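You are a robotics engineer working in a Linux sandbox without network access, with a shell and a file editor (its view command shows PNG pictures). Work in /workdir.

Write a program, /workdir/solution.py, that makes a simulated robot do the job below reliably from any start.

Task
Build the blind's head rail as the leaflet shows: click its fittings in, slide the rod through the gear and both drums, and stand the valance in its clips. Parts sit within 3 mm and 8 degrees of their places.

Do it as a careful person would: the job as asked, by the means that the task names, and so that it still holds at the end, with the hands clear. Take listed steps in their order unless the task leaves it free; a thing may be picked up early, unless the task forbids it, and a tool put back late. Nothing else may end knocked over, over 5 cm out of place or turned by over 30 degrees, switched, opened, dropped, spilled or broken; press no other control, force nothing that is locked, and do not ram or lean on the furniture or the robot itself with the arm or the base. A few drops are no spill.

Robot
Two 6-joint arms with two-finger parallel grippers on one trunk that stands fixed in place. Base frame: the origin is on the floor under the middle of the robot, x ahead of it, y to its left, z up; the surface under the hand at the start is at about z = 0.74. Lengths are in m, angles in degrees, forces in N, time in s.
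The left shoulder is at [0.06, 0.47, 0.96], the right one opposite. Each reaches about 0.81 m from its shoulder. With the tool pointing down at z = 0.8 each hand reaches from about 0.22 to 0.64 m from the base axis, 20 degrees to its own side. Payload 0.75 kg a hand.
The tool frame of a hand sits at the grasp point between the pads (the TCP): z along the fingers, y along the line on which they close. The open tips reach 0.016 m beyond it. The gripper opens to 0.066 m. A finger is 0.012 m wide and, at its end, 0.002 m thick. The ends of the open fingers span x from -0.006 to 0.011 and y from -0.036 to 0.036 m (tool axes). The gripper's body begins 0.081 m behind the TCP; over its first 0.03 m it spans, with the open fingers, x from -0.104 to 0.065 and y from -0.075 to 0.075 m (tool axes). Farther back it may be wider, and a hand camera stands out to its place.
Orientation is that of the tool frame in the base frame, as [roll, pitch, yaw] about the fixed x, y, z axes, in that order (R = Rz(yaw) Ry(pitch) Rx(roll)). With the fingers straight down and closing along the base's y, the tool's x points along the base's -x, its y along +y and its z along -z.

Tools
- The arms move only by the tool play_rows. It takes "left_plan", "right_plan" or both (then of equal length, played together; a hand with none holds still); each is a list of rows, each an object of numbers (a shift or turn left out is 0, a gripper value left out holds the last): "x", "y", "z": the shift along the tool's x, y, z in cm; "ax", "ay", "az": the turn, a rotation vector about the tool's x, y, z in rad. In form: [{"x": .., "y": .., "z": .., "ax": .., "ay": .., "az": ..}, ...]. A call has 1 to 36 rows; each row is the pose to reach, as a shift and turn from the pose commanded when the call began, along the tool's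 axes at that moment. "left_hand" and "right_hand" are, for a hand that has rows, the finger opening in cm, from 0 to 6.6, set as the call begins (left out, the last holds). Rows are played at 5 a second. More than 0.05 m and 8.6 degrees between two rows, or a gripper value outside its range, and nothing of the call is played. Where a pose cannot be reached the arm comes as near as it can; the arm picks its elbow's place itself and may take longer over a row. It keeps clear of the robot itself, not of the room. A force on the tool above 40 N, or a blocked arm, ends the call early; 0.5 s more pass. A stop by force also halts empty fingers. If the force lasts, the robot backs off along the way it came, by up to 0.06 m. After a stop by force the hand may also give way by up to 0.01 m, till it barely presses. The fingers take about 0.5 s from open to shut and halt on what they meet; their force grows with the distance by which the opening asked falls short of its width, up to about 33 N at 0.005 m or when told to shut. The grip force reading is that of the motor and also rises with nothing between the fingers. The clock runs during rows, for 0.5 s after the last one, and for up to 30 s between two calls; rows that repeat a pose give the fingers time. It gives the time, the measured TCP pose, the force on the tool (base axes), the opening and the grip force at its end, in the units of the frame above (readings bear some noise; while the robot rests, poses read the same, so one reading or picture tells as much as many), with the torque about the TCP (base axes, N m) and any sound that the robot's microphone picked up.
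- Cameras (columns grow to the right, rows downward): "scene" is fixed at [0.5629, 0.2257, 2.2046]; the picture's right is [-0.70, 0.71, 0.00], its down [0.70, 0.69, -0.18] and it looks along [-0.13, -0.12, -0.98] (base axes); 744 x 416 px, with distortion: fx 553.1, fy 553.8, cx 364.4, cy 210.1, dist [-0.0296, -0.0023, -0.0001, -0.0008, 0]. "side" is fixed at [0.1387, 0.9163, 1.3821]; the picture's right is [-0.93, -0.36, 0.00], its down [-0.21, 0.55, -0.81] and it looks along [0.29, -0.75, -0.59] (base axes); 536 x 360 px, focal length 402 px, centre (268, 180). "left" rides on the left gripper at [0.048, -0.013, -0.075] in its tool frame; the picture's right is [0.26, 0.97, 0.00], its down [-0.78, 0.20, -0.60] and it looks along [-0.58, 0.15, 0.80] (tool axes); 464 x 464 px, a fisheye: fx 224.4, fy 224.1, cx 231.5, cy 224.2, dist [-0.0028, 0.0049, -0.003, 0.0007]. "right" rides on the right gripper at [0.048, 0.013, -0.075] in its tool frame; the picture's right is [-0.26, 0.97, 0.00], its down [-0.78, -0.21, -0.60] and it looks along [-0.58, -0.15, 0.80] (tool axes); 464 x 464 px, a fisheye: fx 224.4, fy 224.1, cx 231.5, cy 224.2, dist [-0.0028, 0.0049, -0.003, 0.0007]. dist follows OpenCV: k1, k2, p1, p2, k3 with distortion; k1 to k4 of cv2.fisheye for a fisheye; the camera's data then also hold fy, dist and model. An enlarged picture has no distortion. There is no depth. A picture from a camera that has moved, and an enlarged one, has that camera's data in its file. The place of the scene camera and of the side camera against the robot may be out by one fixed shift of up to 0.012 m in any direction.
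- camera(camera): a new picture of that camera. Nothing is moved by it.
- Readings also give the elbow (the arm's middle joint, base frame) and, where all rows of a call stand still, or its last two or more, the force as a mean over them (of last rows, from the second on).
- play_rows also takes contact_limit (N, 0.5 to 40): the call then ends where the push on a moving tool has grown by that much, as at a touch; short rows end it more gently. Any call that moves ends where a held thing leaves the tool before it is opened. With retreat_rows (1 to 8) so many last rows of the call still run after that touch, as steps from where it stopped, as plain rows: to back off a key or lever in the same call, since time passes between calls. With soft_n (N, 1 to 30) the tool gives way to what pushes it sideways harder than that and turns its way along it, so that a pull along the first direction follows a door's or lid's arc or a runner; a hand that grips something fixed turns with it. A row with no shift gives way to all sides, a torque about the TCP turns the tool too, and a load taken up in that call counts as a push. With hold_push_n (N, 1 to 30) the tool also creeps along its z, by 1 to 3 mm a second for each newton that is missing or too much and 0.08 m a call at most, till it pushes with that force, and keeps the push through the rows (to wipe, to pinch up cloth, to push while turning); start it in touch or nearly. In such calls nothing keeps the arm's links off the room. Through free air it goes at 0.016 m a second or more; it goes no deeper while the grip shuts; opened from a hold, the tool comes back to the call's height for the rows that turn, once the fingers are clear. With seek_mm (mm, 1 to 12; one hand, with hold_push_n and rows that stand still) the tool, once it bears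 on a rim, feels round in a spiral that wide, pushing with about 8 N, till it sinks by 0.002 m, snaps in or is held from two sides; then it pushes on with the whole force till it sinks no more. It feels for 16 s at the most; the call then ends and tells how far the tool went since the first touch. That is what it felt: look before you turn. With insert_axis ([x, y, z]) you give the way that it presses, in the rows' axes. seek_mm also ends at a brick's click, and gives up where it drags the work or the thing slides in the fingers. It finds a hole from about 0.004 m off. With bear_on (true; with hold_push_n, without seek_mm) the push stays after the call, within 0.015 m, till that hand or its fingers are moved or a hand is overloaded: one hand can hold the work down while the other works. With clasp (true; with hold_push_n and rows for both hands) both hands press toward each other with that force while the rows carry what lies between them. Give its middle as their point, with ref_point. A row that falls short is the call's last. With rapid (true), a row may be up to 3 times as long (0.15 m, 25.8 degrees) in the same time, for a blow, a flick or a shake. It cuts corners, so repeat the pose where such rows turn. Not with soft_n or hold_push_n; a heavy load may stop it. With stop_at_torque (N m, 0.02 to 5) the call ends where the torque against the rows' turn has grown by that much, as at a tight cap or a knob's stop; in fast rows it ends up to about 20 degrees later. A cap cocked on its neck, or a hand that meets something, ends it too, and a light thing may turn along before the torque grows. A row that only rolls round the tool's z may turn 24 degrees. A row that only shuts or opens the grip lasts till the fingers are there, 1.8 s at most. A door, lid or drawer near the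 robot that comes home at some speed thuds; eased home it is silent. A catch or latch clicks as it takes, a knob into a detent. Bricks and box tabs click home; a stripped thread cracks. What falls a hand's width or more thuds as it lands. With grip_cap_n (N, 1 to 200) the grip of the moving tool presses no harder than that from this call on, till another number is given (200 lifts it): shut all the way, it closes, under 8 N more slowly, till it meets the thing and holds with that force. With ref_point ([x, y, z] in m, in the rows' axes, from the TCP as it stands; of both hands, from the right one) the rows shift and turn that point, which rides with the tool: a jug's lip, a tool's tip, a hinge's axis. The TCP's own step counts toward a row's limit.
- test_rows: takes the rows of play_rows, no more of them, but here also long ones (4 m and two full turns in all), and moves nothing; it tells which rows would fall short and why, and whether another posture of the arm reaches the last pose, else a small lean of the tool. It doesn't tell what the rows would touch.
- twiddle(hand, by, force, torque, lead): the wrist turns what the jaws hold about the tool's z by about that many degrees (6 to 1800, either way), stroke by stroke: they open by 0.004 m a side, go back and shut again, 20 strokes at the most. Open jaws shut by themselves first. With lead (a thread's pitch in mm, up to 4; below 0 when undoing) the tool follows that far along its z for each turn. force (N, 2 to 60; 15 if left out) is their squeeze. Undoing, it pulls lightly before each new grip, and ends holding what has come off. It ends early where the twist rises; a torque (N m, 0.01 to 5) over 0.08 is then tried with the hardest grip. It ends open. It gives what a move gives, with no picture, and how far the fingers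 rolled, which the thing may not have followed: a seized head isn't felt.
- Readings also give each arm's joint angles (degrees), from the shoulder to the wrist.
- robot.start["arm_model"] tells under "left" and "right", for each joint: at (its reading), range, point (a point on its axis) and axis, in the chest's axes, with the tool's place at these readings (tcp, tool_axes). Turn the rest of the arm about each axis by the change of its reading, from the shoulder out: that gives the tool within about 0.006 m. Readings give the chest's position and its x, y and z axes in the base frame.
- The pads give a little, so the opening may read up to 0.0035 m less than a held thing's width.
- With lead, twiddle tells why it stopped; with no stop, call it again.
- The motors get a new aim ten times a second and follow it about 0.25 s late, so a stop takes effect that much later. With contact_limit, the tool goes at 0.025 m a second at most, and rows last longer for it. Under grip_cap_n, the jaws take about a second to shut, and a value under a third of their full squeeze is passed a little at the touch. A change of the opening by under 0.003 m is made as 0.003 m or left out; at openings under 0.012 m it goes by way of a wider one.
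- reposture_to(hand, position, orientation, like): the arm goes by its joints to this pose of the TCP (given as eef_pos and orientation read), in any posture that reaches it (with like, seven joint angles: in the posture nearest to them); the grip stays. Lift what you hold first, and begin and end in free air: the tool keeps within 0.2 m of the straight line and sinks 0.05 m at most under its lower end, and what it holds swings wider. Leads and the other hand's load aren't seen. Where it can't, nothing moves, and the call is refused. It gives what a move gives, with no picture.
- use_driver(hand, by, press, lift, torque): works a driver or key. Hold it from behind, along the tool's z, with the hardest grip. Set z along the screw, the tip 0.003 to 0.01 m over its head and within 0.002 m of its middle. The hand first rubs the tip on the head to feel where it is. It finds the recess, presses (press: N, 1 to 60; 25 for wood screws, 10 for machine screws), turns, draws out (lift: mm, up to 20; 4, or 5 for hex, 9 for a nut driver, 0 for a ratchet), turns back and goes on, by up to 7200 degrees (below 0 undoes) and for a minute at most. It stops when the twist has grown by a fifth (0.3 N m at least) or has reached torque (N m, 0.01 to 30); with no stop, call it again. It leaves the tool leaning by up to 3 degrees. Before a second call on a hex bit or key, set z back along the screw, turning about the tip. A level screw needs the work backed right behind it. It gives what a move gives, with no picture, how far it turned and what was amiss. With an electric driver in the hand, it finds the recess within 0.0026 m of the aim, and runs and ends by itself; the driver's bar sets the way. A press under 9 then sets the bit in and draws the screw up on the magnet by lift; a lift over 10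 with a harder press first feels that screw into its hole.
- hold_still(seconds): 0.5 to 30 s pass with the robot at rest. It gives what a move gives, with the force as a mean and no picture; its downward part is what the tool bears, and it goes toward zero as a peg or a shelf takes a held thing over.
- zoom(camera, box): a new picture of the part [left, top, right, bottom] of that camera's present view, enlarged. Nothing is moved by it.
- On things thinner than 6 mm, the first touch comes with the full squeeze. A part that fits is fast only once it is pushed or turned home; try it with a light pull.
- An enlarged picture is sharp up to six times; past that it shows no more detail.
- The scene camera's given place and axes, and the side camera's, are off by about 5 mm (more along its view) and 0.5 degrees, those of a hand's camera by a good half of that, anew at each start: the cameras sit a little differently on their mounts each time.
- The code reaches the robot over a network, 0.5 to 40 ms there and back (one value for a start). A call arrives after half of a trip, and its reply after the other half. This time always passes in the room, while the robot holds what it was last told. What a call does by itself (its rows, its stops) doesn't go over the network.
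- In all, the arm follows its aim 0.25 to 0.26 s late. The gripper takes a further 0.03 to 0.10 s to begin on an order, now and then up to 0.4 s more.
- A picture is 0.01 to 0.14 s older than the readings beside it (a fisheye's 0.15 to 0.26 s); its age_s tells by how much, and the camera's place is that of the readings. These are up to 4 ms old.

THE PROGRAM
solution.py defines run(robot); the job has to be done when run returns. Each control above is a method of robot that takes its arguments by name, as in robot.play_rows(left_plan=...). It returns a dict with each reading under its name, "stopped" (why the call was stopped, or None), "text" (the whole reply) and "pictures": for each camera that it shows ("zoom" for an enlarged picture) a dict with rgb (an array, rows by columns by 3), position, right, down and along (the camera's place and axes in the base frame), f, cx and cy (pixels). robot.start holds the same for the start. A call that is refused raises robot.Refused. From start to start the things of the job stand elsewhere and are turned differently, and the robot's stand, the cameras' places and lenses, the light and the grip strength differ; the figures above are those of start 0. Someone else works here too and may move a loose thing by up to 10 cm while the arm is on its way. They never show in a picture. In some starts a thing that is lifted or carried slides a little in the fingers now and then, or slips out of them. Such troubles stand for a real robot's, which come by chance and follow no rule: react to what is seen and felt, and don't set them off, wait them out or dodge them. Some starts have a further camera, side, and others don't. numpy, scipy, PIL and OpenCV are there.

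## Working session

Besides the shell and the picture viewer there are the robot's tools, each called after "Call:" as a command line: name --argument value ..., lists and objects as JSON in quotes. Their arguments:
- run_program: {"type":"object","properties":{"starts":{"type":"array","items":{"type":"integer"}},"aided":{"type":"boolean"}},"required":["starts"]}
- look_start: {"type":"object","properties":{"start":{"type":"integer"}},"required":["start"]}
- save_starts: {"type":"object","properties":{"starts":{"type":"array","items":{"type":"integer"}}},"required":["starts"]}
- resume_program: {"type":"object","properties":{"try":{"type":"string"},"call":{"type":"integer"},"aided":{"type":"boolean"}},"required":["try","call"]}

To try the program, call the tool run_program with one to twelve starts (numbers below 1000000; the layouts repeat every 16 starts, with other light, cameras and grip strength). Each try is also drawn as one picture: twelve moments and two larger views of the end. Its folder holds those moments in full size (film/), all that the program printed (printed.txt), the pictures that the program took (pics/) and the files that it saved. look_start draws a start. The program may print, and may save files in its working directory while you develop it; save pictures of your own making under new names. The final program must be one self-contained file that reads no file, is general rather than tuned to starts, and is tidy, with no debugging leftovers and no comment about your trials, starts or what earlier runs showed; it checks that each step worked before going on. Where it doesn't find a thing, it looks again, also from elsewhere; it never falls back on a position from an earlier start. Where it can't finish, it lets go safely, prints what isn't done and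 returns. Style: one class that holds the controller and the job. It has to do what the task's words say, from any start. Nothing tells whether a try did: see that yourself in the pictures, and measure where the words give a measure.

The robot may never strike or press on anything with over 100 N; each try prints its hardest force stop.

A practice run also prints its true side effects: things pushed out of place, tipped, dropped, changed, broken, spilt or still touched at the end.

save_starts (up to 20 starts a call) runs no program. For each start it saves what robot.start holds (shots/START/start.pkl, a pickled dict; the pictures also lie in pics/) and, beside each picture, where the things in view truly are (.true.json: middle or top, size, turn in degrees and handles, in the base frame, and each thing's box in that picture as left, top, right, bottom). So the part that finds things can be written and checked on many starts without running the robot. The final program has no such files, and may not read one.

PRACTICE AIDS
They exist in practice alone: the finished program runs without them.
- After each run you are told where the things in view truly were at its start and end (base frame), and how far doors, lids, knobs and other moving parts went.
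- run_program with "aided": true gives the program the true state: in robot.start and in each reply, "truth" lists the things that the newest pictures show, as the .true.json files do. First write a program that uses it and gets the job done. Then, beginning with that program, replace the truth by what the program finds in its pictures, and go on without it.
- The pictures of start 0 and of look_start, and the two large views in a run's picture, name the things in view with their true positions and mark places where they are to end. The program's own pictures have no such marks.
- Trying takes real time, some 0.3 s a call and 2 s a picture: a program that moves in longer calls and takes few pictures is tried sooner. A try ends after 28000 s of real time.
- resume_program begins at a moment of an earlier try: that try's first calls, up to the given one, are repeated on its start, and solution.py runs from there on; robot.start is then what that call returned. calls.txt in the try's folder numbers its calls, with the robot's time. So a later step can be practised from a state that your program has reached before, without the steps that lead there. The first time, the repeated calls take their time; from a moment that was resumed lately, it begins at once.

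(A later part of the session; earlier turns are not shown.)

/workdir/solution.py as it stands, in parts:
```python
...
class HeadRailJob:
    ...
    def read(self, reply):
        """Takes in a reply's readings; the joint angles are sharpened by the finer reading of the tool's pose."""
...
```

Call:
run_program --starts '[120,121,122,123,124,125,126,127,128,129,130,131]'

```text
start 120: the program ran to its end; ended at 1765 s after 838 calls; force stops 0; side effects: none; picture: runs/041_start120/film.png
truly, at the start (base frame, m): head rail middle [0.463, 0.103, 0.761], turned -90.0 degrees; ladder drum middle [0.444, 0.382, 0.753], turned -131.0 degrees; ladder drum middle [0.412, 0.485, 0.753], turned 130.0 degrees; tilt rod middle [0.567, 0.121, 0.759], turned -80.0 degrees; valance middle [0.61, 0.129, 0.772], turned -80.0 degrees; tilt gear middle [0.312, 0.611, 0.753], turned -89.0 degrees; cord lock middle [0.49, -0.298, 0.756], turned 83.0 degrees; drum cradle middle [0.525, 0.405, 0.757], turned 169.0 degrees; drum cover middle [0.634, -0.209, 0.75], turned 102.0 degrees; end plate middle [0.392, -0.07, 0.745], turned 6.0 degrees; drum cradle middle [0.331, 0.463, 0.757], turned 17.0 degrees; drum cover middle [0.431, -0.203, 0.75], turned 72.0 degrees; end plate middle [0.276, -0.299, 0.745], turned 165.0 degrees; valance clip middle [0.26, 0.19, 0.748], turned -176.0 degrees; valance clip middle [0.384, 0.188, 0.754], turned 18.0 degrees; valance clip middle [0.269, 0.285, 0.748], turned 123.0 degrees
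truly, at the end (base frame, m): head rail middle [0.46, 0.081, 0.761], turned -88.0 degrees; ladder drum middle [0.457, 0.179, 0.764], turned -88.0 degrees; ladder drum middle [0.462, -0.021, 0.764], turned -88.0 degrees; tilt rod middle [0.459, 0.105, 0.763], turned -88.0 degrees; valance middle [0.425, 0.078, 0.772], turned -88.0 degrees; tilt gear middle [0.454, 0.253, 0.76], turned 92.0 degrees; cord lock middle [0.465, -0.087, 0.759], turned -89.0 degrees; drum cradle middle [0.457, 0.181, 0.761], turned -88.0 degrees; drum cover middle [0.463, -0.019, 0.782], turned 92.0 degrees; end plate middle [0.466, -0.132, 0.762], turned 92.0 degrees; drum cradle middle [0.463, -0.019, 0.761], turned 91.0 degrees; drum cover middle [0.457, 0.181, 0.782], turned -88.0 degrees; end plate middle [0.453, 0.293, 0.762], turned 91.0 degrees; valance clip middle [0.427, 0.08, 0.763], turned -89.0 degrees; valance clip middle [0.432, -0.058, 0.763], turned -88.0 degrees; valance clip middle [0.423, 0.218, 0.763], turned -88.0 degrees
While fitting the left end plate: it does not click this way up.
While fitting the left end plate: it does not click this way up.
The head rail is built.

start 121: the program ran to its end; ended at 1535 s after 747 calls; force stops 0; side effects: none; picture: runs/041_start121/film.png
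truly, at the start (base frame, m): head rail middle [0.42, 0.11, 0.761], turned -90.0 degrees; ladder drum middle [0.217, 0.189, 0.753], turned -3.0 degrees; ladder drum middle [0.347, 0.081, 0.753], turned 128.0 degrees; tilt rod middle [0.497, 0.158, 0.759], turned -89.0 degrees; valance middle [0.54, 0.158, 0.772], turned -89.0 degrees; tilt gear middle [0.276, 0.386, 0.753], turned 0.0 degrees; cord lock middle [0.302, -0.23, 0.756], turned -47.0 degrees; drum cradle middle [0.389, 0.41, 0.757], turned 128.0 degrees; drum cover middle [0.31, -0.02, 0.75], turned 84.0 degrees; end plate middle [0.456, -0.314, 0.745], turned 157.0 degrees; drum cradle middle [0.572, 0.424, 0.757], turned -93.0 degrees; drum cover middle [0.438, -0.202, 0.75], turned -175.0 degrees; end plate middle [0.499, -0.135, 0.745], turned 8.0 degrees; valance clip middle [0.316, 0.28, 0.752], turned -15.0 degrees; valance clip middle [0.217, -0.025, 0.748], turned 172.0 degrees; valance clip middle [0.332, -0.113, 0.748], turned -150.0 degrees
truly, at the end (base frame, m): head rail middle [0.41, 0.108, 0.761], turned -90.0 degrees; ladder drum middle [0.409, 0.006, 0.764], turned 90.0 degrees; ladder drum middle [0.409, 0.206, 0.764], turned -90.0 degrees; tilt rod middle [0.409, 0.132, 0.763], turned -90.0 degrees; valance middle [0.374, 0.109, 0.772], turned -90.0 degrees; tilt gear middle [0.41, 0.28, 0.76], turned 90.0 degrees; cord lock middle [0.41, -0.06, 0.759], turned 90.0 degrees; drum cradle middle [0.41, 0.008, 0.761], turned -90.0 degrees; drum cover middle [0.41, 0.208, 0.782], turned 90.0 degrees; end plate middle [0.41, 0.32, 0.762], turned -91.0 degrees; drum cradle middle [0.41, 0.208, 0.761], turned 90.0 degrees; drum cover middle [0.41, 0.008, 0.782], turned -90.0 degrees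; end plate middle [0.41, -0.105, 0.762], turned -90.0 degrees; valance clip middle [0.377, -0.03, 0.763], turned -90.0 degrees; valance clip middle [0.377, 0.108, 0.763], turned -89.0 degrees; valance clip middle [0.378, 0.246, 0.763], turned -90.0 degrees
While fitting the left end plate: the fingers missed the end plate.
While fitting the right end plate: it does not click this way up.
The head rail is built.

start 122: the program ran to its end; ended at 1701 s after 806 calls; force stops 0; side effects: none; picture: runs/041_start122/film.png
truly, at the start (base frame, m): head rail middle [0.532, 0.064, 0.761], turned -91.0 degrees; ladder drum middle [0.338, 0.43, 0.753], turned -56.0 degrees; ladder drum middle [0.462, 0.119, 0.753], turned 122.0 degrees; tilt rod middle [0.592, 0.11, 0.759], turned -90.0 degrees; valance middle [0.635, 0.11, 0.772], turned -90.0 degrees; tilt gear middle [0.507, 0.631, 0.753], turned 46.0 degrees; cord lock middle [0.425, -0.017, 0.756], turned -142.0 degrees; drum cradle middle [0.408, 0.377, 0.757], turned -22.0 degrees; drum cover middle [0.427, -0.179, 0.75], turned 18.0 degrees; end plate middle [0.339, -0.235, 0.745], turned -136.0 degrees; drum cradle middle [0.508, 0.415, 0.757], turned 117.0 degrees; drum cover middle [0.648, -0.185, 0.75], turned 170.0 degrees; end plate middle [0.344, -0.112, 0.745], turned 37.0 degrees; valance clip middle [0.687, 0.195, 0.748], turned -71.0 degrees; valance clip middle [0.324, 0.221, 0.748], turned 131.0 degrees; valance clip middle [0.317, 0.177, 0.748], turned -125.0 degrees
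truly, at the end (base frame, m): head rail middle [0.536, 0.028, 0.761], turned -91.0 degrees; ladder drum middle [0.533, -0.073, 0.764], turned 89.0 degrees; ladder drum middle [0.537, 0.127, 0.764], turned 89.0 degrees; tilt rod middle [0.536, 0.052, 0.763], turned -91.0 degrees; valance middle [0.501, 0.03, 0.772], turned -91.0 degrees; tilt gear middle [0.538, 0.2, 0.76], turned 89.0 degrees; cord lock middle [0.533, -0.14, 0.759], turned 89.0 degrees; drum cradle middle [0.537, 0.128, 0.761], turned 89.0 degrees; drum cover middle [0.537, 0.128, 0.782], turned 89.0 degrees; end plate middle [0.539, 0.241, 0.762], turned -91.0 degrees; drum cradle middle [0.534, -0.072, 0.761], turned -91.0 degrees; drum cover middle [0.534, -0.072, 0.782], turned -90.0 degrees; end plate middle [0.532, -0.184, 0.762], turned -91.0 degrees; valance clip middle [0.501, -0.109, 0.763], turned -90.0 degrees; valance clip middle [0.505, 0.167, 0.763], turned -91.0 degrees; valance clip middle [0.503, 0.029, 0.763], turned -90.0 degrees
The head rail is built.

start 123: the program ran to its end; ended at 1526 s after 720 calls; force stops 0; side effects: none; picture: runs/041_start123/film.png
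truly, at the start (base frame, m): head rail middle [0.52, 0.06, 0.761], turned -90.0 degrees; ladder drum middle [0.44, 0.339, 0.753], turned 110.0 degrees; ladder drum middle [0.446, 0.086, 0.753], turned 101.0 degrees; tilt rod middle [0.593, 0.115, 0.759], turned -90.0 degrees; valance middle [0.636, 0.115, 0.772], turned -90.0 degrees; tilt gear middle [0.496, 0.436, 0.753], turned -78.0 degrees; cord lock middle [0.464, -0.285, 0.756], turned 4.0 degrees; drum cradle middle [0.376, 0.33, 0.757], turned 99.0 degrees; drum cover middle [0.321, -0.085, 0.75], turned 2.0 degrees; end plate middle [0.304, 0.097, 0.745], turned 103.0 degrees; drum cradle middle [0.405, 0.557, 0.757], turned -79.0 degrees; drum cover middle [0.416, -0.109, 0.75], turned 84.0 degrees; end plate middle [0.389, -0.261, 0.745], turned -139.0 degrees; valance clip middle [0.389, -0.162, 0.748], turned -96.0 degrees; valance clip middle [0.451, 0.255, 0.748], turned 149.0 degrees; valance clip middle [0.309, 0.03, 0.748], turned -144.0 degrees
truly, at the end (base frame, m): head rail middle [0.515, 0.031, 0.761], turned -91.0 degrees; ladder drum middle [0.517, 0.13, 0.764], turned 89.0 degrees; ladder drum middle [0.513, -0.07, 0.764], turned 89.0 degrees; tilt rod middle [0.515, 0.055, 0.763], turned -91.0 degrees; valance middle [0.48, 0.029, 0.772], turned -91.0 degrees; tilt gear middle [0.518, 0.203, 0.76], turned -91.0 degrees; cord lock middle [0.512, -0.137, 0.759], turned 88.0 degrees; drum cradle middle [0.517, 0.131, 0.761], turned -91.0 degrees; drum cover middle [0.517, 0.131, 0.782], turned 90.0 degrees; end plate middle [0.519, 0.244, 0.762], turned -91.0 degrees; drum cradle middle [0.514, -0.069, 0.761], turned -91.0 degrees; drum cover middle [0.514, -0.069, 0.782], turned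 88.0 degrees; end plate middle [0.512, -0.181, 0.762], turned -91.0 degrees; valance clip middle [0.485, 0.17, 0.763], turned -91.0 degrees; valance clip middle [0.481, -0.106, 0.763], turned -90.0 degrees; valance clip middle [0.483, 0.032, 0.763], turned -90.0 degrees
The head rail is built.

start 124: the program ran to its end; ended at 1336 s after 645 calls; force stops 0; side effects: none; picture: runs/041_start124/film.png
truly, at the start (base frame, m): head rail middle [0.47, 0.16, 0.761], turned -90.0 degrees; ladder drum middle [0.265, 0.219, 0.753], turned 76.0 degrees; ladder drum middle [0.343, 0.387, 0.757], turned 104.0 degrees; tilt rod middle [0.554, 0.206, 0.759], turned -80.0 degrees; valance middle [0.597, 0.214, 0.772], turned -80.0 degrees; tilt gear middle [0.374, 0.496, 0.753], turned 97.0 degrees; cord lock middle [0.303, 0.018, 0.756], turned -82.0 degrees; drum cradle middle [0.442, 0.577, 0.757], turned 76.0 degrees; drum cover middle [0.38, -0.04, 0.75], turned 94.0 degrees; end plate middle [0.554, -0.086, 0.745], turned -126.0 degrees; drum cradle middle [0.458, 0.491, 0.757], turned 120.0 degrees; drum cover middle [0.521, -0.165, 0.75], turned -74.0 degrees; end plate middle [0.39, -0.142, 0.745], turned -131.0 degrees; valance clip middle [0.469, 0.423, 0.748], turned -113.0 degrees; valance clip middle [0.379, 0.075, 0.748], turned -107.0 degrees; valance clip middle [0.302, -0.152, 0.748], turned -74.0 degrees
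truly, at the end (base frame, m): head rail middle [0.459, 0.15, 0.761], turned -90.0 degrees; ladder drum middle [0.458, 0.248, 0.764], turned 90.0 degrees; ladder drum middle [0.458, 0.048, 0.764], turned 90.0 degrees; tilt rod middle [0.458, 0.174, 0.763], turned -90.0 degrees; valance middle [0.423, 0.15, 0.772], turned -90.0 degrees; tilt gear middle [0.459, 0.322, 0.76], turned 90.0 degrees; cord lock middle [0.458, -0.018, 0.759], turned -90.0 degrees; drum cradle middle [0.459, 0.25, 0.761], turned 90.0 degrees; drum cover middle [0.459, 0.25, 0.782], turned 89.0 degrees; end plate middle [0.458, -0.063, 0.762], turned 90.0 degrees; drum cradle middle [0.458, 0.05, 0.761], turned -91.0 degrees; drum cover middle [0.458, 0.05, 0.782], turned -90.0 degrees; end plate middle [0.459, 0.362, 0.762], turned 90.0 degrees; valance clip middle [0.427, 0.288, 0.763], turned -91.0 degrees; valance clip middle [0.426, 0.012, 0.763], turned -90.0 degrees; valance clip middle [0.426, 0.15, 0.763], turned -90.0 degrees
While fitting the right end plate: the end plate is not where it was.
The head rail is built.

start 125: the program ran to its end; ended at 1469 s after 715 calls; force stops 0; side effects: none; picture: runs/041_start125/film.png
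truly, at the start (base frame, m): head rail middle [0.481, 0.202, 0.761], turned -90.0 degrees; ladder drum middle [0.48, 0.46, 0.753], turned 168.0 degrees; ladder drum middle [0.358, -0.089, 0.753], turned -74.0 degrees; tilt rod middle [0.549, 0.157, 0.759], turned -91.0 degrees; valance middle [0.592, 0.156, 0.772], turned -91.0 degrees; tilt gear middle [0.373, 0.591, 0.753], turned -147.0 degrees; cord lock middle [0.468, -0.114, 0.756], turned 127.0 degrees; drum cradle middle [0.368, 0.45, 0.757], turned -37.0 degrees; drum cover middle [0.412, -0.218, 0.75], turned -33.0 degrees; end plate middle [0.294, -0.161, 0.745], turned 156.0 degrees; drum cradle middle [0.554, 0.439, 0.757], turned -94.0 degrees; drum cover middle [0.258, 0.321, 0.75], turned -9.0 degrees; end plate middle [0.266, -0.01, 0.745], turned -99.0 degrees; valance clip middle [0.416, 0.32, 0.748], turned -155.0 degrees; valance clip middle [0.374, 0.152, 0.752], turned -4.0 degrees; valance clip middle [0.338, 0.013, 0.748], turned -51.0 degrees
truly, at the end (base frame, m): head rail middle [0.472, 0.198, 0.761], turned -91.0 degrees; ladder drum middle [0.474, 0.296, 0.764], turned -91.0 degrees; ladder drum middle [0.47, 0.097, 0.764], turned -91.0 degrees; tilt rod middle [0.473, 0.222, 0.763], turned -91.0 degrees; valance middle [0.437, 0.199, 0.772], turned -91.0 degrees; tilt gear middle [0.476, 0.37, 0.76], turned 88.0 degrees; cord lock middle [0.469, 0.03, 0.759], turned 89.0 degrees; drum cradle middle [0.47, 0.098, 0.761], turned 89.0 degrees; drum cover middle [0.47, 0.098, 0.782], turned -91.0 degrees; end plate middle [0.468, -0.015, 0.762], turned -92.0 degrees; drum cradle middle [0.475, 0.298, 0.761], turned -91.0 degrees; drum cover middle [0.475, 0.298, 0.782], turned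 89.0 degrees; end plate middle [0.477, 0.41, 0.762], turned 89.0 degrees; valance clip middle [0.443, 0.336, 0.763], turned -91.0 degrees; valance clip middle [0.437, 0.06, 0.763], turned -91.0 degrees; valance clip middle [0.44, 0.198, 0.763], turned -91.0 degrees
While fitting the right end plate: it does not click this way up.
While fitting the valance: the valance is not in its place.
The head rail is built.

start 126: the program ran to its end; ended at 1611 s after 738 calls; force stops 0; side effects: none; picture: runs/041_start126/film.png
truly, at the start (base frame, m): head rail middle [0.42, 0.11, 0.761], turned -90.0 degrees; ladder drum middle [0.516, 0.386, 0.753], turned 114.0 degrees; ladder drum middle [0.215, 0.399, 0.753], turned -115.0 degrees; tilt rod middle [0.501, 0.128, 0.759], turned -96.0 degrees; valance middle [0.544, 0.123, 0.772], turned -96.0 degrees; tilt gear middle [0.297, 0.513, 0.753], turned 85.0 degrees; cord lock middle [0.583, -0.172, 0.756], turned -78.0 degrees; drum cradle middle [0.285, 0.424, 0.757], turned -67.0 degrees; drum cover middle [0.436, -0.269, 0.75], turned -78.0 degrees; end plate middle [0.505, -0.324, 0.745], turned -153.0 degrees; drum cradle middle [0.391, 0.378, 0.757], turned 19.0 degrees; drum cover middle [0.293, -0.307, 0.75], turned -166.0 degrees; end plate middle [0.283, -0.199, 0.745], turned -172.0 degrees; valance clip middle [0.214, 0.3, 0.748], turned -133.0 degrees; valance clip middle [0.359, 0.089, 0.748], turned -64.0 degrees; valance clip middle [0.31, -0.136, 0.748], turned 65.0 degrees
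truly, at the end (base frame, m): head rail middle [0.417, 0.108, 0.761], turned -91.0 degrees; ladder drum middle [0.418, 0.207, 0.764], turned -91.0 degrees; ladder drum middle [0.417, 0.007, 0.764], turned 89.0 degrees; tilt rod middle [0.418, 0.132, 0.763], turned -91.0 degrees; valance middle [0.382, 0.107, 0.772], turned -91.0 degrees; tilt gear middle [0.419, 0.28, 0.76], turned 90.0 degrees; cord lock middle [0.415, -0.06, 0.759], turned -91.0 degrees; drum cradle middle [0.416, 0.008, 0.761], turned 89.0 degrees; drum cover middle [0.416, 0.008, 0.782], turned 89.0 degrees; end plate middle [0.42, 0.321, 0.762], turned 89.0 degrees; drum cradle middle [0.419, 0.208, 0.761], turned 89.0 degrees; drum cover middle [0.419, 0.208, 0.782], turned 89.0 degrees; end plate middle [0.415, -0.104, 0.762], turned -90.0 degrees; valance clip middle [0.383, -0.029, 0.763], turned -90.0 degrees; valance clip middle [0.385, 0.109, 0.763], turned -90.0 degrees; valance clip middle [0.387, 0.247, 0.763], turned -90.0 degrees
While fitting the right end plate: it does not click this way up.
The head rail is built.

start 127: the program ran to its end; ended at 1435 s after 683 calls; force stops 0; side effects: none; picture: runs/041_start127/film.png
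truly, at the start (base frame, m): head rail middle [0.425, 0.131, 0.761], turned -90.0 degrees; ladder drum middle [0.278, 0.01, 0.753], turned -136.0 degrees; ladder drum middle [0.205, 0.35, 0.753], turned -94.0 degrees; tilt rod middle [0.505, 0.243, 0.759], turned -84.0 degrees; valance middle [0.548, 0.248, 0.772], turned -84.0 degrees; tilt gear middle [0.262, 0.453, 0.753], turned 147.0 degrees; cord lock middle [0.33, -0.036, 0.756], turned -103.0 degrees; drum cradle middle [0.241, 0.583, 0.757], turned 118.0 degrees; drum cover middle [0.245, -0.118, 0.75], turned 102.0 degrees; end plate middle [0.34, -0.125, 0.745], turned 166.0 degrees; drum cradle middle [0.372, 0.676, 0.757], turned 81.0 degrees; drum cover middle [0.563, -0.266, 0.75], turned 53.0 degrees; end plate middle [0.321, -0.207, 0.745], turned -78.0 degrees; valance clip middle [0.443, 0.522, 0.748], turned 127.0 degrees; valance clip middle [0.354, 0.349, 0.748], turned -103.0 degrees; valance clip middle [0.356, 0.231, 0.748], turned 10.0 degrees
truly, at the end (base frame, m): head rail middle [0.424, 0.132, 0.761], turned -90.0 degrees; ladder drum middle [0.423, 0.23, 0.764], turned -90.0 degrees; ladder drum middle [0.423, 0.03, 0.764], turned 90.0 degrees; tilt rod middle [0.423, 0.156, 0.763], turned -90.0 degrees; valance middle [0.389, 0.131, 0.772], turned -90.0 degrees; tilt gear middle [0.423, 0.304, 0.76], turned 90.0 degrees; cord lock middle [0.424, -0.036, 0.759], turned -90.0 degrees; drum cradle middle [0.424, 0.032, 0.761], turned -90.0 degrees; drum cover middle [0.423, 0.232, 0.782], turned 90.0 degrees; end plate middle [0.423, 0.344, 0.762], turned 90.0 degrees; drum cradle middle [0.423, 0.232, 0.761], turned -90.0 degrees; drum cover middle [0.424, 0.032, 0.782],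 turned 90.0 degrees; end plate middle [0.424, -0.081, 0.762], turned 90.0 degrees; valance clip middle [0.391, 0.27, 0.763], turned -90.0 degrees; valance clip middle [0.392, -0.006, 0.763], turned -89.0 degrees; valance clip middle [0.391, 0.132, 0.763], turned -90.0 degrees
While fitting the left end plate: it does not click this way up.
The head rail is built.

start 128: the program ran to its end; ended at 1455 s after 694 calls; force stops 0; side effects: none; picture: runs/041_start128/film.png
truly, at the start (base frame, m): head rail middle [0.52, 0.11, 0.761], turned -90.0 degrees; ladder drum middle [0.374, -0.014, 0.753], turned 167.0 degrees; ladder drum middle [0.318, 0.22, 0.753], turned -87.0 degrees; tilt rod middle [0.59, 0.122, 0.759], turned -87.0 degrees; valance middle [0.633, 0.124, 0.772], turned -87.0 degrees; tilt gear middle [0.423, 0.43, 0.753], turned -68.0 degrees; cord lock middle [0.546, -0.302, 0.756], turned -121.0 degrees; drum cradle middle [0.508, 0.48, 0.757], turned 2.0 degrees; drum cover middle [0.388, -0.107, 0.75], turned -49.0 degrees; end plate middle [0.493, -0.199, 0.745], turned 130.0 degrees; drum cradle middle [0.412, 0.539, 0.757], turned -33.0 degrees; drum cover middle [0.406, -0.225, 0.75], turned 82.0 degrees; end plate middle [0.307, -0.063, 0.745], turned 61.0 degrees; valance clip middle [0.43, 0.279, 0.751], turned 1.0 degrees; valance clip middle [0.448, 0.006, 0.748], turned -170.0 degrees; valance clip middle [0.315, 0.088, 0.748], turned -75.0 degrees
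truly, at the end (base frame, m): head rail middle [0.507, 0.078, 0.761], turned -90.0 degrees; ladder drum middle [0.506, -0.023, 0.764], turned -90.0 degrees; ladder drum middle [0.508, 0.177, 0.764], turned 89.0 degrees; tilt rod middle [0.507, 0.103, 0.763], turned -90.0 degrees; valance middle [0.472, 0.078, 0.772], turned -90.0 degrees; tilt gear middle [0.508, 0.25, 0.76], turned 90.0 degrees; cord lock middle [0.506, -0.09, 0.759], turned -91.0 degrees; drum cradle middle [0.508, 0.178, 0.761], turned -90.0 degrees; drum cover middle [0.507, -0.022, 0.782], turned 91.0 degrees; end plate middle [0.508, 0.291, 0.762], turned 89.0 degrees; drum cradle middle [0.507, -0.022, 0.761], turned -90.0 degrees; drum cover middle [0.508, 0.178, 0.782], turned -91.0 degrees; end plate middle [0.506, -0.134, 0.762], turned -90.0 degrees; valance clip middle [0.476, 0.216, 0.763], turned -90.0 degrees; valance clip middle [0.474, -0.06, 0.763], turned -89.0 degrees; valance clip middle [0.475, 0.079, 0.763], turned -91.0 degrees
The head rail is built.

start 129: the program ran to its end; ended at 1508 s after 717 calls; force stops 0; side effects: none; picture: runs/041_start129/film.png
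truly, at the start (base frame, m): head rail middle [0.432, 0.08, 0.761], turned -90.0 degrees; ladder drum middle [0.267, 0.499, 0.753], turned 69.0 degrees; ladder drum middle [0.345, -0.011, 0.753], turned 161.0 degrees; tilt rod middle [0.493, 0.119, 0.759], turned -90.0 degrees; valance middle [0.536, 0.119, 0.772], turned -90.0 degrees; tilt gear middle [0.341, 0.539, 0.753], turned 69.0 degrees; cord lock middle [0.265, -0.087, 0.756], turned -141.0 degrees; drum cradle middle [0.539, 0.409, 0.757], turned -53.0 degrees; drum cover middle [0.368, -0.186, 0.75], turned -90.0 degrees; end plate middle [0.277, -0.297, 0.745], turned 101.0 degrees; drum cradle middle [0.222, 0.652, 0.757], turned 105.0 degrees; drum cover middle [0.433, -0.207, 0.75], turned 106.0 degrees; end plate middle [0.583, -0.188, 0.745], turned 9.0 degrees; valance clip middle [0.21, 0.101, 0.748], turned -105.0 degrees; valance clip middle [0.568, -0.074, 0.748], turned 16.0 degrees; valance clip middle [0.243, 0.36, 0.748], turned 126.0 degrees
truly, at the end (base frame, m): head rail middle [0.436, 0.08, 0.761], turned -92.0 degrees; ladder drum middle [0.433, -0.021, 0.764], turned 88.0 degrees; ladder drum middle [0.438, 0.179, 0.764], turned -91.0 degrees; tilt rod middle [0.437, 0.104, 0.763], turned -92.0 degrees; valance middle [0.401, 0.081, 0.772], turned -92.0 degrees; tilt gear middle [0.441, 0.252, 0.76], turned 89.0 degrees; cord lock middle [0.432, -0.088, 0.759], turned 88.0 degrees; drum cradle middle [0.439, 0.18, 0.761], turned -91.0 degrees; drum cover middle [0.434, -0.02, 0.782], turned 88.0 degrees; end plate middle [0.442, 0.292, 0.762], turned 88.0 degrees; drum cradle middle [0.434, -0.02, 0.761], turned -92.0 degrees; drum cover middle [0.439, 0.18, 0.782], turned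 -91.0 degrees; end plate middle [0.431, -0.132, 0.762], turned -91.0 degrees; valance clip middle [0.404, 0.081, 0.763], turned -91.0 degrees; valance clip middle [0.4, -0.057, 0.763], turned -90.0 degrees; valance clip middle [0.408, 0.219, 0.763], turned -92.0 degrees
While fitting the right end plate: it does not click this way up.
While fitting the middle valance clip: the fingers missed the valance clip.
The head rail is built.

start 130: the program ran to its end; ended at 1391 s after 674 calls; force stops 0; side effects: none; picture: runs/041_start130/film.png
truly, at the start (base frame, m): head rail middle [0.518, 0.245, 0.761], turned -90.0 degrees; ladder drum middle [0.308, 0.348, 0.753], turned 124.0 degrees; ladder drum middle [0.301, 0.587, 0.753], turned 116.0 degrees; tilt rod middle [0.595, 0.229, 0.759], turned -89.0 degrees; valance middle [0.638, 0.23, 0.772], turned -89.0 degrees; tilt gear middle [0.659, 0.51, 0.753], turned 76.0 degrees; cord lock middle [0.466, -0.087, 0.756], turned -53.0 degrees; drum cradle middle [0.441, 0.692, 0.757], turned 148.0 degrees; drum cover middle [0.322, -0.144, 0.75], turned 132.0 degrees; end plate middle [0.642, -0.085, 0.745], turned 7.0 degrees; drum cradle middle [0.352, 0.687, 0.757], turned -159.0 degrees; drum cover middle [0.328, 0.029, 0.75], turned 22.0 degrees; end plate middle [0.358, 0.128, 0.745], turned 96.0 degrees; valance clip middle [0.329, 0.221, 0.748], turned 20.0 degrees; valance clip middle [0.423, 0.566, 0.748], turned -25.0 degrees; valance clip middle [0.448, 0.326, 0.751], turned -21.0 degrees
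truly, at the end (base frame, m): head rail middle [0.517, 0.246, 0.761], turned -90.0 degrees; ladder drum middle [0.517, 0.345, 0.764], turned -90.0 degrees; ladder drum middle [0.516, 0.145, 0.764], turned -91.0 degrees; tilt rod middle [0.517, 0.27, 0.763], turned -91.0 degrees; valance middle [0.481, 0.247, 0.772], turned -91.0 degrees; tilt gear middle [0.518, 0.418, 0.76], turned 89.0 degrees; cord lock middle [0.516, 0.078, 0.759], turned 90.0 degrees; drum cradle middle [0.516, 0.146, 0.761], turned -91.0 degrees; drum cover middle [0.516, 0.146, 0.782], turned 90.0 degrees; end plate middle [0.516, 0.034, 0.762], turned -90.0 degrees; drum cradle middle [0.518, 0.346, 0.761], turned -91.0 degrees; drum cover middle [0.518, 0.346, 0.782], turned 90.0 degrees; end plate middle [0.519, 0.459, 0.762], turned 89.0 degrees; valance clip middle [0.485, 0.246, 0.763], turned -90.0 degrees; valance clip middle [0.486, 0.384, 0.763], turned -91.0 degrees; valance clip middle [0.484, 0.108, 0.763], turned -91.0 degrees
While fitting the right end plate: it does not click this way up.
The head rail is built.

start 131: the program ran to its end; ended at 1662 s after 760 calls; force stops 0; side effects: none; picture: runs/041_start131/film.png
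truly, at the start (base frame, m): head rail middle [0.42, 0.06, 0.761], turned -90.0 degrees; ladder drum middle [0.214, 0.336, 0.753], turned 1.0 degrees; ladder drum middle [0.228, 0.199, 0.753], turned -100.0 degrees; tilt rod middle [0.478, 0.06, 0.759], turned -90.0 degrees; valance middle [0.521, 0.061, 0.772], turned -90.0 degrees; tilt gear middle [0.523, 0.439, 0.753], turned -3.0 degrees; cord lock middle [0.328, -0.071, 0.756], turned -21.0 degrees; drum cradle middle [0.404, 0.565, 0.757], turned 120.0 degrees; drum cover middle [0.407, -0.23, 0.75], turned -102.0 degrees; end plate middle [0.583, -0.171, 0.745], turned 156.0 degrees; drum cradle middle [0.282, 0.356, 0.757], turned -151.0 degrees; drum cover middle [0.208, -0.12, 0.75], turned 170.0 degrees; end plate middle [0.263, -0.229, 0.745], turned -150.0 degrees; valance clip middle [0.245, 0.057, 0.753], turned -163.0 degrees; valance clip middle [0.33, -0.148, 0.748], turned 40.0 degrees; valance clip middle [0.348, 0.158, 0.748], turned -57.0 degrees
truly, at the end (base frame, m): head rail middle [0.418, 0.06, 0.761], turned -89.0 degrees; ladder drum middle [0.417, 0.158, 0.764], turned -89.0 degrees; ladder drum middle [0.419, -0.042, 0.764], turned -89.0 degrees; tilt rod middle [0.417, 0.084, 0.763], turned -90.0 degrees; valance middle [0.383, 0.058, 0.772], turned -89.0 degrees; tilt gear middle [0.416, 0.232, 0.76], turned -90.0 degrees; cord lock middle [0.42, -0.108, 0.759], turned 90.0 degrees; drum cradle middle [0.417, 0.16, 0.761], turned -89.0 degrees; drum cover middle [0.417, 0.16, 0.782], turned 91.0 degrees; end plate middle [0.416, 0.272, 0.762], turned -90.0 degrees; drum cradle middle [0.419, -0.04, 0.761], turned 91.0 degrees; drum cover middle [0.419, -0.04, 0.782],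 turned 91.0 degrees; end plate middle [0.42, -0.153, 0.762], turned -89.0 degrees; valance clip middle [0.387, -0.079, 0.763], turned -88.0 degrees; valance clip middle [0.384, 0.197, 0.763], turned -89.0 degrees; valance clip middle [0.386, 0.059, 0.763], turned -89.0 degrees
While fitting the left end plate: it does not click this way up.
The head rail is built.
```

```bash
cd /workdir; wc -l solution.py; python3 -c "import ast;t=ast.parse(open('solution.py').read());print([ (type(n).__name__, getattr(n,'name','')) for n in t.body if isinstance(n,(ast.ClassDef,ast.FunctionDef))])"; grep -nE "open\(|truth|pickle|imwrite|\.save\(|DEBUG|start ?[0-9]+" solution.py | head; ls -la solution.py; ls runs | tail -14; for d in runs/041_*; do echo "$d: $(tail -n 3 $d/printed.txt | tr '\n' '|' | cut -c1-220)"; done
```

```text
2271 solution.py
[('FunctionDef', 'unit'), ('FunctionDef', 'rotation'), ('FunctionDef', 'rotvec'), ('FunctionDef', 'pose'), ('FunctionDef', 'shift'), ('FunctionDef', 'turn'), ('FunctionDef', 'inverse'), ('FunctionDef', 'apply'), ('FunctionDef', 'nudge'), ('FunctionDef', 'gap'), ('FunctionDef', 'cross_matrix'), ('FunctionDef', 'box'), ('FunctionDef', 'prism'), ('FunctionDef', 'barrel'), ('FunctionDef', 'mirrored'), ('FunctionDef', 'piece_depths'), ('FunctionDef', 'solid'), ('FunctionDef', 'clearance'), ('FunctionDef', 'blocked'), ('FunctionDef', 'camera_pose'), ('FunctionDef', 'project'), ('FunctionDef', 'in_picture'), ('FunctionDef', 'sample'), ('FunctionDef', 'prepare'), ('FunctionDef', 'edge_samples'), ('FunctionDef', 'edge_geometry'), ('FunctionDef', 'edge_profiles'), ('FunctionDef', 'match_edges'), ('FunctionDef', 'best_match'), ('FunctionDef', 'fit_edges'), ('FunctionDef', 'direction_maps'), ('FunctionDef', 'coarse_guesses'), ('FunctionDef', 'arm_chain'),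 ('FunctionDef', 'spin_y'), ('FunctionDef', 'spin_z'), ('FunctionDef', 'links'), ('FunctionDef', 'forward'), ('FunctionDef', 'joint_rates'), ('FunctionDef', 'solve_joints'), ('FunctionDef', 'strain'), ('FunctionDef', 'sag'), ('FunctionDef', 'finger_pieces'), ('FunctionDef', 'hand_probes'), ('FunctionDef', 'hand_points'), ('FunctionDef', 'hand_room'), ('FunctionDef', 'both_ways'), ('FunctionDef', 'rail_pieces'), ('FunctionDef', 'rest_pieces'), ('FunctionDef', 'board_pieces'), ('FunctionDef', 'cradle_pieces'), ('FunctionDef', 'clip_pieces'), ('FunctionDef', 'set_down'), ('FunctionDef', 'placings'), ('FunctionDef', 'resting_poses'), ('FunctionDef', 'kind'), ('FunctionDef', 'grips'), ('FunctionDef', 'twisted'), ('FunctionDef', 'rod_grips'), ('FunctionDef', 'presses'), ('FunctionDef', 'leaflet_steps'), ('FunctionDef', 'overhead'), ('FunctionDef', 'spot_at'), ('FunctionDef', 'silhouette'), ('FunctionDef', 'outline_matches'), ('FunctionDef', 'lying_spread'), ('FunctionDef', 'tints'), ('FunctionDef', 'table_area'), ('FunctionDef', 'likeness'), ('FunctionDef', 'colour_spots'), ('FunctionDef', 'near_board'), ('FunctionDef', 'sighting'), ('FunctionDef', 'find_things'), ('ClassDef', 'HeadRailJob'), ('FunctionDef', 'run')]
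-rw-r--r-- 1 agent agent 124378 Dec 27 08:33 solution.py
040_start118
040_start119
041_start120
041_start121
041_start122
041_start123
041_start124
041_start125
041_start126
041_start127
041_start128
041_start129
041_start130
041_start131
runs/041_start120: While fitting the left end plate: it does not click this way up.|While fitting the left end plate: it does not click this way up.|The head rail is built.|
runs/041_start121: While fitting the left end plate: the fingers missed the end plate.|While fitting the right end plate: it does not click this way up.|The head rail is built.|
runs/041_start122: The head rail is built.|
runs/041_start123: The head rail is built.|
runs/041_start124: While fitting the right end plate: the end plate is not where it was.|The head rail is built.|
runs/041_start125: While fitting the right end plate: it does not click this way up.|While fitting the valance: the valance is not in its place.|The head rail is built.|
runs/041_start126: While fitting the right end plate: it does not click this way up.|The head rail is built.|
runs/041_start127: While fitting the left end plate: it does not click this way up.|The head rail is built.|
runs/041_start128: The head rail is built.|
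runs/041_start129: While fitting the right end plate: it does not click this way up.|While fitting the middle valance clip: the fingers missed the valance clip.|The head rail is built.|
runs/041_start130: While fitting the right end plate: it does not click this way up.|The head rail is built.|
runs/041_start131: While fitting the left end plate: it does not click this way up.|The head rail is built.|
```

View /workdir/runs/041_start131/film.png

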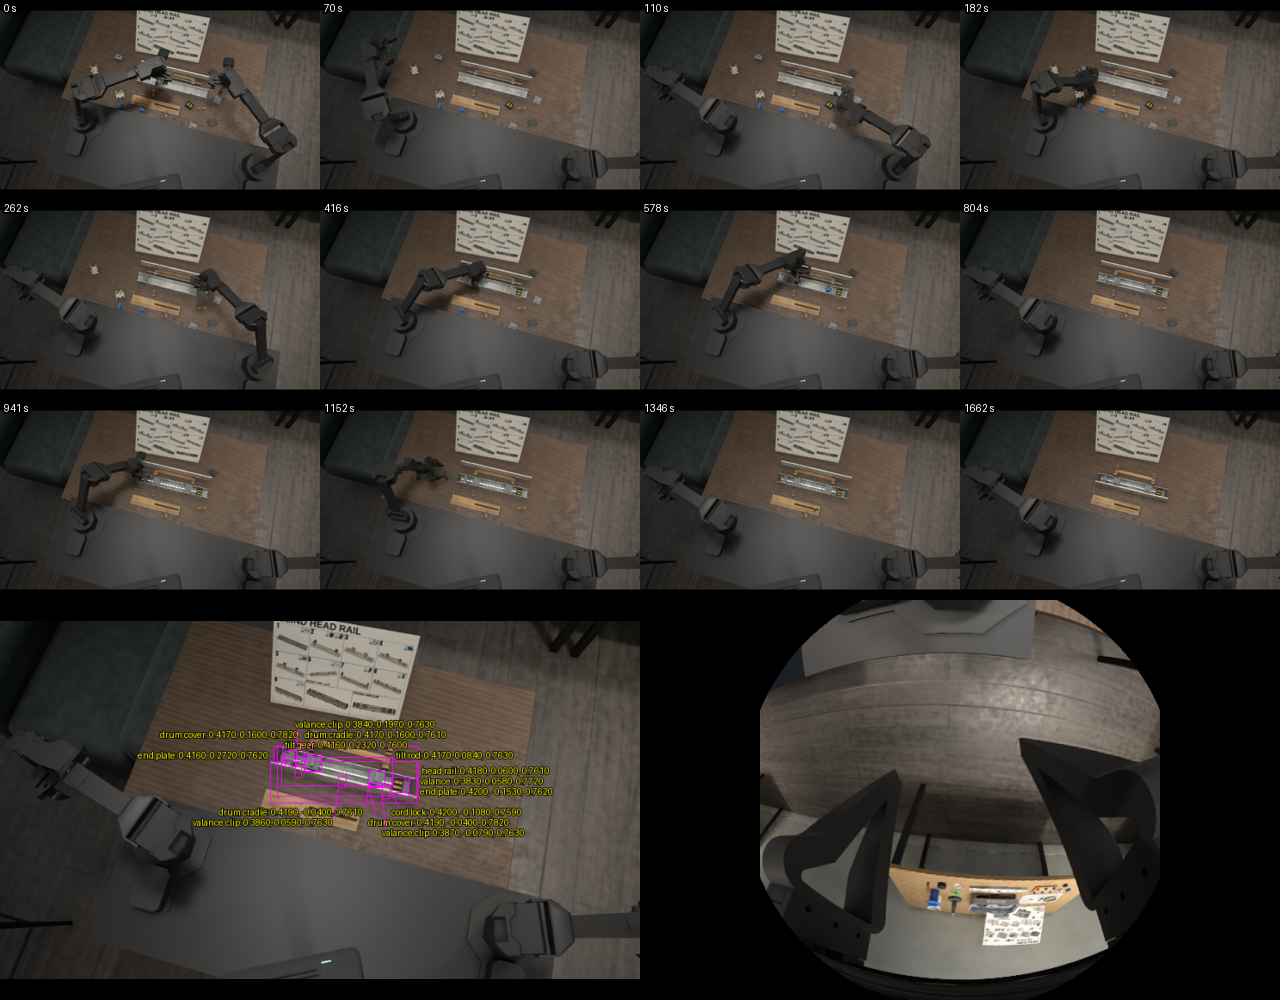

